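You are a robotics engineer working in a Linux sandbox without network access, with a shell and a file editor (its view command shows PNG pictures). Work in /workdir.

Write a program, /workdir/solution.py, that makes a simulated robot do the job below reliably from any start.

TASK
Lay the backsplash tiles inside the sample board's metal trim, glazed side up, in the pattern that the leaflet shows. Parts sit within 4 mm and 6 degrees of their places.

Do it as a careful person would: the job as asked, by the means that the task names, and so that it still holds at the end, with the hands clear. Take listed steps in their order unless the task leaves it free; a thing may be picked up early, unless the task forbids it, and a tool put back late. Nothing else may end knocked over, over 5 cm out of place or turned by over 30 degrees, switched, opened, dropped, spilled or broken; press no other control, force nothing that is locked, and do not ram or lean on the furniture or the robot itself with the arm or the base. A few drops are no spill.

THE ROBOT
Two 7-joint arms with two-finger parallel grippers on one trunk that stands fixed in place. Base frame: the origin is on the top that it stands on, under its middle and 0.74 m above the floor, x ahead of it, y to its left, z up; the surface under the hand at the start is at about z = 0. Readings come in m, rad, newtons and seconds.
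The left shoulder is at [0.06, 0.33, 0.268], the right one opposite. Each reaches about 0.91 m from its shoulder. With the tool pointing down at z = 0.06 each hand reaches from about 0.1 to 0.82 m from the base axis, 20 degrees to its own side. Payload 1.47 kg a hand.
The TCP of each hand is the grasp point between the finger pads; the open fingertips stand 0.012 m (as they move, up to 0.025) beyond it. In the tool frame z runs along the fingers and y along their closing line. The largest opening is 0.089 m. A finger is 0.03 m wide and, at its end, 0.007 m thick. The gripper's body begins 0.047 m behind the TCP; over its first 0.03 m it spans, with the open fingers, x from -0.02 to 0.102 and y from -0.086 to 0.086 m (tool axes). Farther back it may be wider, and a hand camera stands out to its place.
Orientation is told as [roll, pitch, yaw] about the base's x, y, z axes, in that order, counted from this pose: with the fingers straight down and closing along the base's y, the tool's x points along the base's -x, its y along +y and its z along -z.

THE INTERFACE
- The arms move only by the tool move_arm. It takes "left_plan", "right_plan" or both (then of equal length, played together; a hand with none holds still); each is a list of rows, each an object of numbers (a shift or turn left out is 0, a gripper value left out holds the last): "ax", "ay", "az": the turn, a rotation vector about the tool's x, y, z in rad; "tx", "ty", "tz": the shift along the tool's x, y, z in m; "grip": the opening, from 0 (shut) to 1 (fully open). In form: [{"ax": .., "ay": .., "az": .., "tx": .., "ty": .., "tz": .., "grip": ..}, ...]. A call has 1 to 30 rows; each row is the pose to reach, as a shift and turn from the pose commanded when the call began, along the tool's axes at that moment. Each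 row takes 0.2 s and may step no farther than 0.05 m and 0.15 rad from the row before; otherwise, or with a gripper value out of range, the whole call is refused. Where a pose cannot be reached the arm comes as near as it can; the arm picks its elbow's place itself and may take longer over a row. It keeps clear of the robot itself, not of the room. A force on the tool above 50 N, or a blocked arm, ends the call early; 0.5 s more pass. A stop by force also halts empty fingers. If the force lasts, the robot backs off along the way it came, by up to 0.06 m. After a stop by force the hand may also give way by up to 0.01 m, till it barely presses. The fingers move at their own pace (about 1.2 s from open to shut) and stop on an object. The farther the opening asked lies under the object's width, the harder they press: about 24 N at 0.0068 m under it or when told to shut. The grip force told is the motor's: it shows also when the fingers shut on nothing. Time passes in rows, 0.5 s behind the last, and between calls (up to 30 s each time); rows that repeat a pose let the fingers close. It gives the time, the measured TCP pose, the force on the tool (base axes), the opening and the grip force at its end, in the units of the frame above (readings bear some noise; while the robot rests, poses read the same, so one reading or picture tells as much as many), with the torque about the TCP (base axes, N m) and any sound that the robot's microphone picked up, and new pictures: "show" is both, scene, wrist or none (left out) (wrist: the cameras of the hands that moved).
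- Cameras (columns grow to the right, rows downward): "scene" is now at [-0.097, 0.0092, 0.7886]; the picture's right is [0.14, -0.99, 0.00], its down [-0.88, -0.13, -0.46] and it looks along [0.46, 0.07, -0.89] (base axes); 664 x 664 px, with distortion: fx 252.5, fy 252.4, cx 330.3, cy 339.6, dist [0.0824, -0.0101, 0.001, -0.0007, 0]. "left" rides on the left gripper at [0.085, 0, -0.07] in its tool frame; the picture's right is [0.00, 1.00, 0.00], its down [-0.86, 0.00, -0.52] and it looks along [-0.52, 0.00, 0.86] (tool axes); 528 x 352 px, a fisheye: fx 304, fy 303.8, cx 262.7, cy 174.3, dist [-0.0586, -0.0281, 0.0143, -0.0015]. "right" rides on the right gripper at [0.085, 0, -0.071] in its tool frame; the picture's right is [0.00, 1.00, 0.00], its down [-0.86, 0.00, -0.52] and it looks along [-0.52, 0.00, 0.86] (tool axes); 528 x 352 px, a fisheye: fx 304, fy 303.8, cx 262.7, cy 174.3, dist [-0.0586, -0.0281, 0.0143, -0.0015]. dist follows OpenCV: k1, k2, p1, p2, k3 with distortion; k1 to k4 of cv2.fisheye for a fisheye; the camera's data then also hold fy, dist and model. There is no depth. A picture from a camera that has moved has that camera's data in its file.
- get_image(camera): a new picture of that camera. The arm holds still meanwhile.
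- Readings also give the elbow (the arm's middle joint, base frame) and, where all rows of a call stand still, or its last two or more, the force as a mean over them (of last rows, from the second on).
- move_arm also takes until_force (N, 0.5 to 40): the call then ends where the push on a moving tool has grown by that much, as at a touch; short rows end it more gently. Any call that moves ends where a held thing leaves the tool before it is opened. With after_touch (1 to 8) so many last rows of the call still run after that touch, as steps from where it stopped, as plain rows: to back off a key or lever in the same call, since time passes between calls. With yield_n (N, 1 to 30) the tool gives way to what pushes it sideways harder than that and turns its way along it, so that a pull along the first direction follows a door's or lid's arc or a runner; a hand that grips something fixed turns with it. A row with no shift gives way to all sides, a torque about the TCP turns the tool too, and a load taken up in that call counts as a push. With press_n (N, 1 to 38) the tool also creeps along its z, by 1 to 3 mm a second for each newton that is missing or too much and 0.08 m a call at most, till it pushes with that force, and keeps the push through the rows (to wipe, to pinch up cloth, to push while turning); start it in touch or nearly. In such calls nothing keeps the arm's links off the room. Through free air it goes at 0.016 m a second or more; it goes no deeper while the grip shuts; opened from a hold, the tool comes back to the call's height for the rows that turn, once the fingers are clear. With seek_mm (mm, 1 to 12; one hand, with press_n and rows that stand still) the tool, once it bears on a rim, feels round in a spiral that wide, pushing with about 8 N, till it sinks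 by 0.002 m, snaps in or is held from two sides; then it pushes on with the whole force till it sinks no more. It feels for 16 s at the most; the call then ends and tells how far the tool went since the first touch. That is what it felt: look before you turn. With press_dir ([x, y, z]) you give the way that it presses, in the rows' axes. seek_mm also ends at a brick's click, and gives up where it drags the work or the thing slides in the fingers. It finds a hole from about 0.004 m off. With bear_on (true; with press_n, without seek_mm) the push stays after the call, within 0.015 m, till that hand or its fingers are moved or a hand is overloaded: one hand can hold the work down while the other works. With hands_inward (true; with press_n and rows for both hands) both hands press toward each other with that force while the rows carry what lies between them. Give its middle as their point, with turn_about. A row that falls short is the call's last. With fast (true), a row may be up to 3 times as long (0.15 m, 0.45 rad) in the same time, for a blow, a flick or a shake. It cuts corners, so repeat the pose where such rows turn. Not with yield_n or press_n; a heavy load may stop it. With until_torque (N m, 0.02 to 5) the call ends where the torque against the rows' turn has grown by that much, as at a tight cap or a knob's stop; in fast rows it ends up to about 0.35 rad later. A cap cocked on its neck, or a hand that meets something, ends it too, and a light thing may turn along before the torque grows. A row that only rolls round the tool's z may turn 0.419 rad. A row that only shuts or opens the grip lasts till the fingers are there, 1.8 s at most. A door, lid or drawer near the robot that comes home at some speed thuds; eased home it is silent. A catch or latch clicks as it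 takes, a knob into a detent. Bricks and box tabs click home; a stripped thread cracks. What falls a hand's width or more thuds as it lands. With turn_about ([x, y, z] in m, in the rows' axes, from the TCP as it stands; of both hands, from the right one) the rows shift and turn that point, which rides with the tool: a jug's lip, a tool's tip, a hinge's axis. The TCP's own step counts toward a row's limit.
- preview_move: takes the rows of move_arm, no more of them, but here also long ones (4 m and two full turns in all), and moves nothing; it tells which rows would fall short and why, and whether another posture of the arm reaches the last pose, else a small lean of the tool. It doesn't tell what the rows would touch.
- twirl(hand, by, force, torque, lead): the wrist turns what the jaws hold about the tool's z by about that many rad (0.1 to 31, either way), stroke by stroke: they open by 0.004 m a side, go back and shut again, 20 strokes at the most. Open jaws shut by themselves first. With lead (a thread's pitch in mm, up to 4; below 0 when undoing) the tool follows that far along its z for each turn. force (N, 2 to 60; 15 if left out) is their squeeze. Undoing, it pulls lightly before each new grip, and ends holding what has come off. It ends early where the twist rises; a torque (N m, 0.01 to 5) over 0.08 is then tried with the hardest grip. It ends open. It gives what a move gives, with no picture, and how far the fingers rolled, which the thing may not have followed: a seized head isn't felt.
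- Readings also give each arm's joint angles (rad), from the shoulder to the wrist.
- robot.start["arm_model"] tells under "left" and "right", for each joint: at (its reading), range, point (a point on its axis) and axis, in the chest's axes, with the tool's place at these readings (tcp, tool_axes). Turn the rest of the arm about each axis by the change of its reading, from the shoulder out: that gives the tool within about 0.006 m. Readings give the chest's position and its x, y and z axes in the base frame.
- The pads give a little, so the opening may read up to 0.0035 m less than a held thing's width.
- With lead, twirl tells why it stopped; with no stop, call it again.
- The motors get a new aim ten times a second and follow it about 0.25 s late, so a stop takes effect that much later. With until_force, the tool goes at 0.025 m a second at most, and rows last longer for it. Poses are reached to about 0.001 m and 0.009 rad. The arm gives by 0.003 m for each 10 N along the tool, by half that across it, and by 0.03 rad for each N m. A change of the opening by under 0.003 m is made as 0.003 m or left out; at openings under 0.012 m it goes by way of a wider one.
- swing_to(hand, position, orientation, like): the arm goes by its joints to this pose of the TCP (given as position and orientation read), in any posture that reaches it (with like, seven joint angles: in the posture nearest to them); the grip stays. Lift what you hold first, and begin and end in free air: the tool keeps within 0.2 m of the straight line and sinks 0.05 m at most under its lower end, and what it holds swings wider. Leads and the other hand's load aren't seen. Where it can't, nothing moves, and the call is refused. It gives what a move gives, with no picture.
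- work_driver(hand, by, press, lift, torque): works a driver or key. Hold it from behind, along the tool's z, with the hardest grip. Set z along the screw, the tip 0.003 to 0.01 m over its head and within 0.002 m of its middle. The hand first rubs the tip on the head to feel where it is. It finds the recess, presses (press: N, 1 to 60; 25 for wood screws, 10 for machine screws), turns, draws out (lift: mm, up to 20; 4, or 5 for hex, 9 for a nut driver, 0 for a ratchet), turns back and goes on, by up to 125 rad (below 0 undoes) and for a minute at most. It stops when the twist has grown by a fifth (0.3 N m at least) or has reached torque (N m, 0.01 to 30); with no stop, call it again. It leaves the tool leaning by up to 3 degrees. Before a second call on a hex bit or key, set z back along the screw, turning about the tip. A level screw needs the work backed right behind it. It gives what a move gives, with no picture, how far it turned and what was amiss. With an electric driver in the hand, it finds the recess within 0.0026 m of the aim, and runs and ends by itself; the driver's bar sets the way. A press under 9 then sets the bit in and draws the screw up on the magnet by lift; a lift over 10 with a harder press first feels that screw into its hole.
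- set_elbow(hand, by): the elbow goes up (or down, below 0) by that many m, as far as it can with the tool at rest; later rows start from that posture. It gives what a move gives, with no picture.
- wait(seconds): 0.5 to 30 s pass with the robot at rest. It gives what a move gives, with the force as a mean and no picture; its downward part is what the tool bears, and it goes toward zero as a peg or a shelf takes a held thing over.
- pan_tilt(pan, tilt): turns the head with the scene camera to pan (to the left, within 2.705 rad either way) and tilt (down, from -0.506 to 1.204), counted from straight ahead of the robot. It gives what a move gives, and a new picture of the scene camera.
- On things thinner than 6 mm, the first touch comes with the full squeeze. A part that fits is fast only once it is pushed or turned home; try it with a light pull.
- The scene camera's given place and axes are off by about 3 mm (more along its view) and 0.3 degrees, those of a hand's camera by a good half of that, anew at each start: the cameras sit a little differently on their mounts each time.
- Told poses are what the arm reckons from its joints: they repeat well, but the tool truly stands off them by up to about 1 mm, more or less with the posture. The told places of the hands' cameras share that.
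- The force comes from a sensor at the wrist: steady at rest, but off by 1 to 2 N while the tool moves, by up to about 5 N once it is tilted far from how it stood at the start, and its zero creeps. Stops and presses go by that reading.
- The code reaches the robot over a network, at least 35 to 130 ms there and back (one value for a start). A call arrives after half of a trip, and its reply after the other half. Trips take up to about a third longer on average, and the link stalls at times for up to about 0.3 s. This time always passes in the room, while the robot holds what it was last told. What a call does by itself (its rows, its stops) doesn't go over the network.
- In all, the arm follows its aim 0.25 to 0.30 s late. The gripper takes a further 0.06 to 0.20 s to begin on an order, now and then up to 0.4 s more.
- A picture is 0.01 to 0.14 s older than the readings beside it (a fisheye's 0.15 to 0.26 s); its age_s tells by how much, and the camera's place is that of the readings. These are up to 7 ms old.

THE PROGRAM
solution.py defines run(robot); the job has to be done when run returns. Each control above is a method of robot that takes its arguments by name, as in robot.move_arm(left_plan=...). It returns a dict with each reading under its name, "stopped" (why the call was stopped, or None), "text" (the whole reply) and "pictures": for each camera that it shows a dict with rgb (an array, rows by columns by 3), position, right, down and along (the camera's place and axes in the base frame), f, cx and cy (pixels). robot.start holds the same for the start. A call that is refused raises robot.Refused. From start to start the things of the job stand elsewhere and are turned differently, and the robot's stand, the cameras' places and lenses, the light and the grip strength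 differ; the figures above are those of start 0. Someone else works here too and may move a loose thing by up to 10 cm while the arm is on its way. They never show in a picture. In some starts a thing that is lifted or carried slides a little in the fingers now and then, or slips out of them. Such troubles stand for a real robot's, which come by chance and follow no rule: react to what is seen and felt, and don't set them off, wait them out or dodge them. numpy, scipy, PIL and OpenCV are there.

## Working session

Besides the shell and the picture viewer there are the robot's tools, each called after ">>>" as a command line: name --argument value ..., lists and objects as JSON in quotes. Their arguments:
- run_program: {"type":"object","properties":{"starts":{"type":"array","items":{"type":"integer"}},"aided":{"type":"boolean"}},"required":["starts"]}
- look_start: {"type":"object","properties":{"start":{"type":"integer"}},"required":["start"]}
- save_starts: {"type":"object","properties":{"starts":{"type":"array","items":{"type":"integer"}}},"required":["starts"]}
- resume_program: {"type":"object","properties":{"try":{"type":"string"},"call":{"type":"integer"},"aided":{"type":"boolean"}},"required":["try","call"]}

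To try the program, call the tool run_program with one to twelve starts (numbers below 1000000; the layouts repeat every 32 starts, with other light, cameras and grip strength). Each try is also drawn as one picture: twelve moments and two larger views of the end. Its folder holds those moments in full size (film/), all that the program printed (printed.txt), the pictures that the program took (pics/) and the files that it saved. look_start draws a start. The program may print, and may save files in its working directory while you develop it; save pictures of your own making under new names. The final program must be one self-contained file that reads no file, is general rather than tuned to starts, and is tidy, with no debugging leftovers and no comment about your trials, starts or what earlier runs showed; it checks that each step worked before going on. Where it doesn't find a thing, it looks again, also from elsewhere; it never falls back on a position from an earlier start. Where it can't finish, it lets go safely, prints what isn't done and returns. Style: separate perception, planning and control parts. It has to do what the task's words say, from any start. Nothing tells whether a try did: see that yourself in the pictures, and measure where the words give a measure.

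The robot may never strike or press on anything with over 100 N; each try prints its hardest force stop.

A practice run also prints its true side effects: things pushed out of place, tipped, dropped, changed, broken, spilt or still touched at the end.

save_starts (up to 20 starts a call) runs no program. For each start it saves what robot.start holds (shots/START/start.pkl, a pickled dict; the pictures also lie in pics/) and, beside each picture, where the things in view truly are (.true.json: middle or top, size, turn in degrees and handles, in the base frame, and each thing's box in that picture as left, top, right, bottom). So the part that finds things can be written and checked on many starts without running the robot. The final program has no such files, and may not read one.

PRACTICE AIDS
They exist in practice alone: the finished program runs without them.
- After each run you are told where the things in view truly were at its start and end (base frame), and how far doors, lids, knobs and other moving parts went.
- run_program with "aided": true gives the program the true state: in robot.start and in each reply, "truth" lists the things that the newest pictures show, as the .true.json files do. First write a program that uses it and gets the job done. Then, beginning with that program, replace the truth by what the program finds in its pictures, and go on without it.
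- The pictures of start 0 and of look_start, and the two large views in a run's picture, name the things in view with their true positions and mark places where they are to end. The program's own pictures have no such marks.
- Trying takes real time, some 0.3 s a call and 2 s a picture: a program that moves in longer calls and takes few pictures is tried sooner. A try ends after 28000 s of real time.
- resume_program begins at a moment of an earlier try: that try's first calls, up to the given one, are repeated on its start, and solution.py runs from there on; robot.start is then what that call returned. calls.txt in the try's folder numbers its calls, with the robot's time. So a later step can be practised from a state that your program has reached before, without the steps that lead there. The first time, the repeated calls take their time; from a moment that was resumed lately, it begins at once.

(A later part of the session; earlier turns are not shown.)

```bash
cd /workdir && sed -n 300,588p dev/p4b_job.py
```

```text
        """Lowers the held tile onto the table, or onto whatever it meets first, and lets go."""
        arm.go(place @ inverse(held), step=0.005, until_force=3)
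        tile.pose = arm.pose @ held
        arm.grip(KINDS[tile.kind].width + 0.01)
        arm.go(raised(arm.pose, 0.13))
        tile.pose = resting_pose(tile.kind, tile.pose, self.scene.supports(tile))
        self.update_or_search(self.look(arm), tile)

    def measure_hold(self, arm, tile, held, slot):
        """Measures the held tile and the board in one picture. Returns the tile's pose in the tool's frame."""
        view = self.look(arm)
        pose = refit_held(view, tile.kind, arm.pose @ held)
        if pose is None or not self.update_board(view, PATTERN[slot][1:3], [Tile(tile.kind, pose)], landmarks=True):
            return None
        return inverse(arm.pose) @ pose

    def insert(self, arm, tile, held, slot):
        """Lowers the held tile into its slot. Returns its pose in the tool's frame, and whether it is in."""
        width = KINDS[tile.kind].width
        blocked = []
        for _ in range(6):
            measured = self.measure_hold(arm, tile, held, slot) if self.is_holding(arm, tile) else None
            if measured is None:
                break
            held = steadied(tile.kind, held, measured) if blocked else measured
            entry = self.scene.board @ entry_pose(self.scene, slot, blocked)
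            tool = release_pose(nearest_alike(tile.kind, entry, arm.pose @ held), held, width)
            lift = (tool @ held)[2, 3] - LAID_TOP
            if tilt_of(tool) > 0.15 or lift > TRIM_TOP - PLATE_TOP - 0.001:
                break
            over = shifted(tool, (0, 0, THICKNESS - lift + 0.003))
            if not arm.go(over, step=0.005, until_force=3):
                arm.settle(over)
                arm.go(tool, step=0.002, until_force=2.5)
                if arm.pose[2, 3] < tool[2, 3] + 0.0016:
                    return held, True
                blocked.append(inverse(self.scene.board) @ arm.pose @ held)
            arm.go(shifted(arm.pose, (0, 0, 0.012)), step=0.006)
        return held, False

    def seat(self, arm, tile, held, slot):
        """Slides the held tile to its place within the slot, lets go, and feels and looks how it lies."""
        width = KINDS[tile.kind].width
        measured = self.measure_hold(arm, tile, held, slot) if self.is_holding(arm, tile) else None
        held = held if measured is None else measured
        place = nearest_alike(tile.kind, self.scene.board @ seat_pose(self.scene, slot), arm.pose @ held)
        arm.settle(release_pose(place, held, width))
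        tile.pose = levelled(arm.pose @ held, LAID_TOP)
        arm.grip(width + 0.008)
        touch = hand_pose((*arm.pose[:2, 3], LAID_TOP + tip_reach(0.0)), heading_and_lean(arm.pose)[0])
        arm.go(shifted(touch, (0, 0, 0.013)))
        arm.grip(0.0)
        lies_flat = self.feel(arm, touch) and arm.touches_laid_face
        arm.follow([[raised(touch, 0.125)]], step=0.025, opening=FULL_OPENING)
        self.take_stock(self.look(arm), tile, slot if lies_flat else None)

    def feel(self, arm, touch):
        """Lowers the fingertips, and tells whether they met something."""
        return bool(arm.go(shifted(touch, (0, 0, -0.007)), step=0.003, until_force=2.5))

    def carry(self, arm, step):
        tile = step.tile
        held = self.pick(arm, tile, step.grasp)
        if held is None:
            return
        if step.slot is None:
            self.put_away(arm, tile, held, [step.target])
            return
        source, inserted = tile.pose, False
        self.scene.slid[step.slot] = 0
        if self.bring(arm, tile, held, step.target @ inverse(held)):
            held, inserted = self.insert(arm, tile, held, step.slot)
        if inserted:
            self.seat(arm, tile, held, step.slot)
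            return
        still_held = self.is_holding(arm, tile)
        self.put_away(arm, tile, held, [source] if abs(source[2, 3] - THICKNESS) < 0.002 else [])
        if still_held:
            self.make_room(step.slot)

    def make_room(self, slot):
        """Looks for what kept a tile out of its slot. A laid tile that reaches into it counts as loose again."""
        self.check_board()
        self.review(apply(self.scene.board, (*PATTERN[slot][1:3], 0)))
        other = intruder(self.scene, slot)
        if other is not None:
            self.scene.loose.append(Tile(PATTERN[other].kind, self.scene.board @ self.scene.laid.pop(other)))

    def put_away(self, arm, tile, held, places=()):
        """Sets the held tile on one of these places, or on any free one. If it has slipped out, it is looked for."""
        if self.is_holding(arm, tile):
            place = next((place for place in [*places, *free_places(self.scene, tile, arm.pose)]
                          if strain(arm.chain, self.scene, place @ inverse(held)) is not None),
                         levelled(arm.pose @ held, KINDS[tile.kind].height))
            self.bring(arm, tile, held, place @ inverse(held))
            if self.is_holding(arm, tile):
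                self.set_down(arm, tile, held, place)
                return
        near = (arm.pose @ held)[:3, 3]
        arm.go(raised(arm.pose, TRAVEL_HEIGHT))
        self.lose(tile, near)

    def turn_over(self, arm, step):
        """Passes a tile that lies face down to the other hand, which sets it down glazed side up."""
        tile = step.tile
        held = self.pick(arm, tile, step.grasp)
        if held is None:
            return
        offer = offer_pose(self.scene, arm.chain, held)
        if self.bring(arm, tile, held, upright(offer)):
            other = next(other for other in self.arms.values() if other is not arm)
            if not arm.go(offer) and self.take_over(other, arm, tile, held):
                held = inverse(other.pose) @ arm.pose @ held @ TO_OTHER_FACE
                tile.kind, tile.holds = tile.glaze, []
                self.back_out(arm)
                arm, self.at_work = other, other.name
            arm.go(upright(arm.pose))
        self.put_away(arm, tile, held)

    def take_over(self, taker, giver, tile, held):
        """Grips the tile that the other hand holds out, and tells whether that worked."""
        grip = giver.pose @ counter_grip(tile.kind, held)
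        ready = grip @ flat(0, 0, -MEETING_DISTANCE)
        if self.travel(taker, upright(ready), opening=KINDS[tile.kind].width + 0.02):
            if not (taker.follow([[ready], [grip @ flat(0, 0, -0.025)]]) or taker.go(grip, step=0.005, until_force=5)):
                taker.settle(grip, 0.0007, 2)
                taker.grip(0.0)
                if self.is_holding(taker, tile):
                    return True
            self.back_out(taker)
        return False

    def back_out(self, arm):
        """Opens a level hand, draws it away from the other one and parks it."""
        arm.grip(min(FULL_OPENING, arm.opening + 0.02))
        away = arm.pose @ flat(0, 0, -MEETING_DISTANCE)
        arm.follow([[away], [upright(away)]], step=0.02)
        self.park(arm)

    def topple(self, arm, step):
        """Tips a tile that stands on its edge over with the shut fingertips, and looks how it lies then."""
        tile, planned = step.tile, step.tile.outline
        there = self.update_or_search(self.peek(tile.pose[:3, 3], 0.14, arm.name), tile)
        if not there or np.abs(tile.outline - planned).max() > 0.005:
            return
        if self.travel(arm, shifted(step.touch, (0, 0, 0.02)), opening=0.0):
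            if not arm.go(step.touch, step=0.005, until_force=4):
                arm.go(step.end, step=0.005, until_force=10)
            arm.go(shifted(arm.pose, (0, 0, 0.035)), step=0.015)
        self.refute(tile)

    def drag(self, arm, step):
        """Slides a tile with the shut fingertips pressed on its face."""
        tile, planned = step.tile, step.tile.pose
        tile.drags += 1
        self.scene.slid[step.slot] += 1
        view = self.peek(planned[:3, 3], 0.14, arm.name) if step.slot is None else None
        if view and not self.update_or_search(view, tile):
            return
        touch = shifted(step.touch, (tile.pose - planned)[:3, 3])
        if not self.travel(arm, raised(touch, touch[2, 3] + 0.025), opening=0.0):
            return
        if not self.feel(arm, touch):
            arm.go(shifted(arm.pose, (0, 0, 0.035)), step=0.015)
            self.refute(tile)
            return
        goal = shifted(step.end, (touch - step.touch)[:3, 3])
        arm.rub(goal)
        if step.slot is not None and not arm.touches_laid_face:
            arm.feel_round()
        tile.pose = shifted(tile.pose, (*(step.shift + (arm.pose - goal)[:2, 3]), 0))
        lies_flat = arm.touches_laid_face
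        arm.go(shifted(arm.pose, (0, 0, 0.035)), step=0.015)
        self.take_stock(self.peek(tile.pose[:3, 3], 0.14, arm.name), tile, step.slot if lies_flat else None)

    # Checking laid tiles

    def take_stock(self, view, tile, slot):
        """Looks at a tile that was let go. With a slot, it was felt to lie flat there and counts as laid."""
        if slot is None or view is None:
            self.update_or_search(view, tile, shift=0.012, turn=0.3)
            return
        self.scene.loose.remove(tile)
        self.scene.laid[slot] = levelled(inverse(self.scene.board) @ tile.pose, LAID_TOP)
        self.update_board(view, PATTERN[slot][1:3])
        for other, pose in self.scene.laid.items():
            if other != slot and distance(pose, self.scene.laid[slot]) < 0.1:
                self.confirm(view, other, 0.0015)
        self.check_tile(view, slot)

    def confirm(self, view, slot, shift):
        """Measures a laid tile anew. Tells whether it is in its place, or None if it isn't seen."""
        pose = refit_laid(view, self.scene, slot, shift)
        if pose is not None and is_in_place(slot, pose):
            self.scene.laid[slot] = blend(self.scene.laid[slot], pose, 0.7)
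        return None if pose is None else is_in_place(slot, pose)

    def feels_laid(self, tile):
        step = self.first_feasible(cheapest(touches(self.scene, self.chains, tile, np.zeros(2)), 9))
        if step is None:
            return False
        arm = self.arms[step.side]
        over = raised(step.touch, step.touch[2, 3] + 0.025)
        lies_flat = self.travel(arm, over, opening=0.0) and self.feel(arm, step.touch) and arm.touches_laid_face
        arm.go(raised(arm.pose, over[2, 3]))
        return lies_flat

    def check_tile(self, view, slot):
        """A laid tile counts as loose again if it is seen out of its place, or is neither seen nor felt there."""
        if self.confirm(view, slot, 0.003):
            return
        view = self.view_of_board(PATTERN[slot][1:3], 0.14)
        verdict = self.confirm(view, slot, 0.006)
        if verdict:
            return
        believed = self.scene.laid.pop(slot)
        tile = Tile(PATTERN[slot].kind, self.scene.board @ believed)
        found = locate_tile(view, tile.kind, tile.pose, self.scene.supports(), 0.016, 0.25)
        if found.quality > SURE_QUALITY and not is_in_place(slot, inverse(self.scene.board) @ found.pose):
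            self.scene.loose.append(found)
        elif verdict is None and self.feels_laid(tile):
            self.scene.laid[slot] = believed
        else:
            self.scene.loose.append(tile)
            self.update_or_search(self.peek(tile.pose[:3, 3], 0.14), tile)

    def check_board(self):
        for x, slots in ((-0.07, range(6)), (0.07, range(6, len(PATTERN)))):
            if x < 0 or any(slot in self.scene.laid for slot in slots):
                view = self.view_of_board((x, 0.0))
                for slot in self.scene.laid.keys() & slots:
                    self.check_tile(view, slot)

    # The job as a whole

    def first_feasible(self, steps):
        """The first of these steps that its arm can go through, with that arm made ready."""
        for step in steps:
            arm = self.use(step.side)
            legs = whole_path(arm.chain, self.scene, arm.pose, step)
            if legs and arm.can_follow(legs, 0.0 if isinstance(step, (Drag, Toppling)) else step.grasp.opening):
                return step
        return None

    def advance(self, slot):
        """Takes one step toward filling a slot."""
        glaze = PATTERN[slot].kind
        self.steps_taken[slot] += 1
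        if self.steps_taken[slot] > self.STEPS_PER_SLOT:
            raise CannotFinish(f"the {glaze} tile of step {slot + 1} couldn't be laid")
        if not any(tile.glaze == glaze for tile in self.scene.loose) and not self.search(glaze):
            raise CannotFinish(f"no {glaze} tile was found")
        step = self.first_feasible(next_steps(self.scene, self.chains, slot, self.at_work))
        if step is None:
            self.scene.loose = []
            self.note_tiles(self.overview())
        else:
            actions = {Carry: self.carry, Drag: self.drag, Toppling: self.topple, Turnover: self.turn_over}
            actions[type(step)](self.arms[step.side], step)

    def do(self):
        self.survey()
        while self.scene.open_slots:
            self.advance(self.scene.open_slots[0])
            if not self.scene.open_slots:
                self.check_board()

    def withdraw(self):
        """Sets down whatever a hand still holds, and parks both arms."""
        for arm in self.arms.values():
            if arm.opening > 0.01 and arm.reading("grasp_force") > 5:
                arm.go(shifted(arm.pose, (0, 0, 0.03 - arm.pose[2, 3])), step=0.005, until_force=3)
                arm.grip(arm.opening + 0.01)
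            self.park(arm)


def run(robot):
    job = Job(robot)
    try:
        job.do()
        print("All tiles are laid.")
    except Exception as trouble:
        laid = job.scene.laid if job.scene else {}
        left = ", ".join(f"{index + 1} ({slot.kind})" for index, slot in enumerate(PATTERN) if index not in laid)
        print(f"Not done: {trouble}. Tiles not laid: {left or 'none'}.")
    try:
        job.withdraw()
    except robot.Refused as trouble:
        print(f"Not done: the arms couldn't be parked: {trouble}")
```

```bash
cd /workdir && head -12 runs/035_start134/calls.txt | cut -c1-260; echo ...; for d in runs/035_*; do echo $d $(wc -l < $d/calls.txt) $(grep -c -i -E "left the|slip|thud|fell|drop" $d/calls.txt); done; cat runs/035_*/calls.txt | sed -E 's/[-0-9.]+/N/g' | cut -c1-120 | sort | uniq -c | sort -rn | head -20; cmp solution.py runs/035_start134/solution.py && echo same
```

```text
1 1.0 s move_arm
2 5.0 s swing_to
3 6.1 s move_arm
4 9.7 s swing_to
5 9.8 s get_image
6 10.0 s get_image
7 10.2 s get_image
8 12.0 s move_arm
9 15.3 s move_arm
10 16.5 s set_elbow
11 19.2 s move_arm
12 20.3 s move_arm
...
runs/035_start130 335 0
runs/035_start134 377 0
runs/035_start135 323 0
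runs/035_start137 318 0
runs/035_start138 326 0
runs/035_start139 400 0
runs/035_start140 333 0
runs/035_start142 372 0
runs/035_start147 378 0
runs/035_start151 340 0
runs/035_start154 365 0
runs/035_start187 367 0
   3009 N N s move_arm
    793 N N s get_image
    244 N N s preview_move
    130 N N s set_elbow
     58 N N s swing_to
same
```

View /workdir/runs/035_start139/film.png

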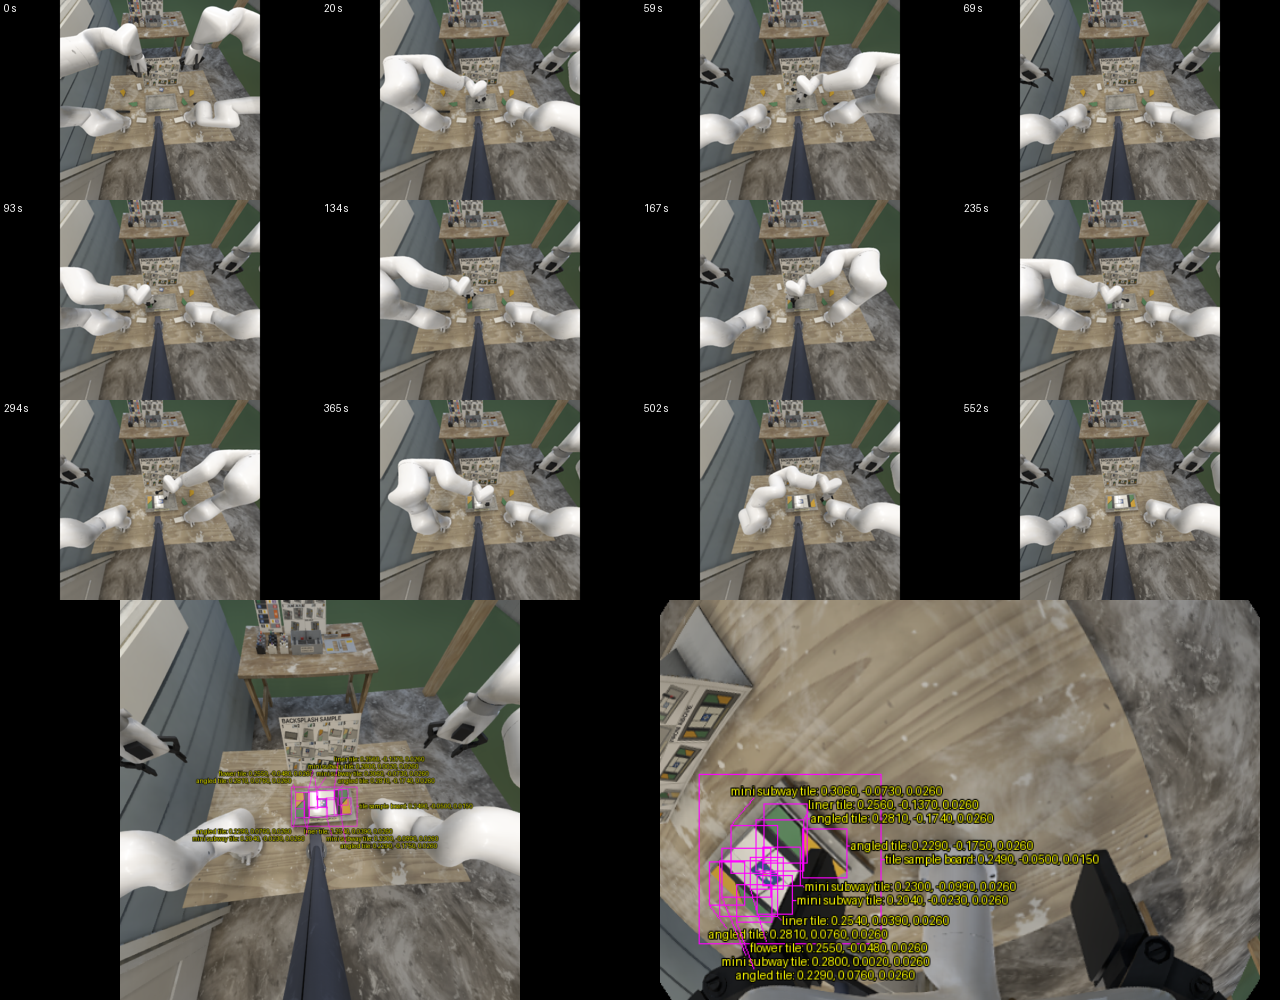

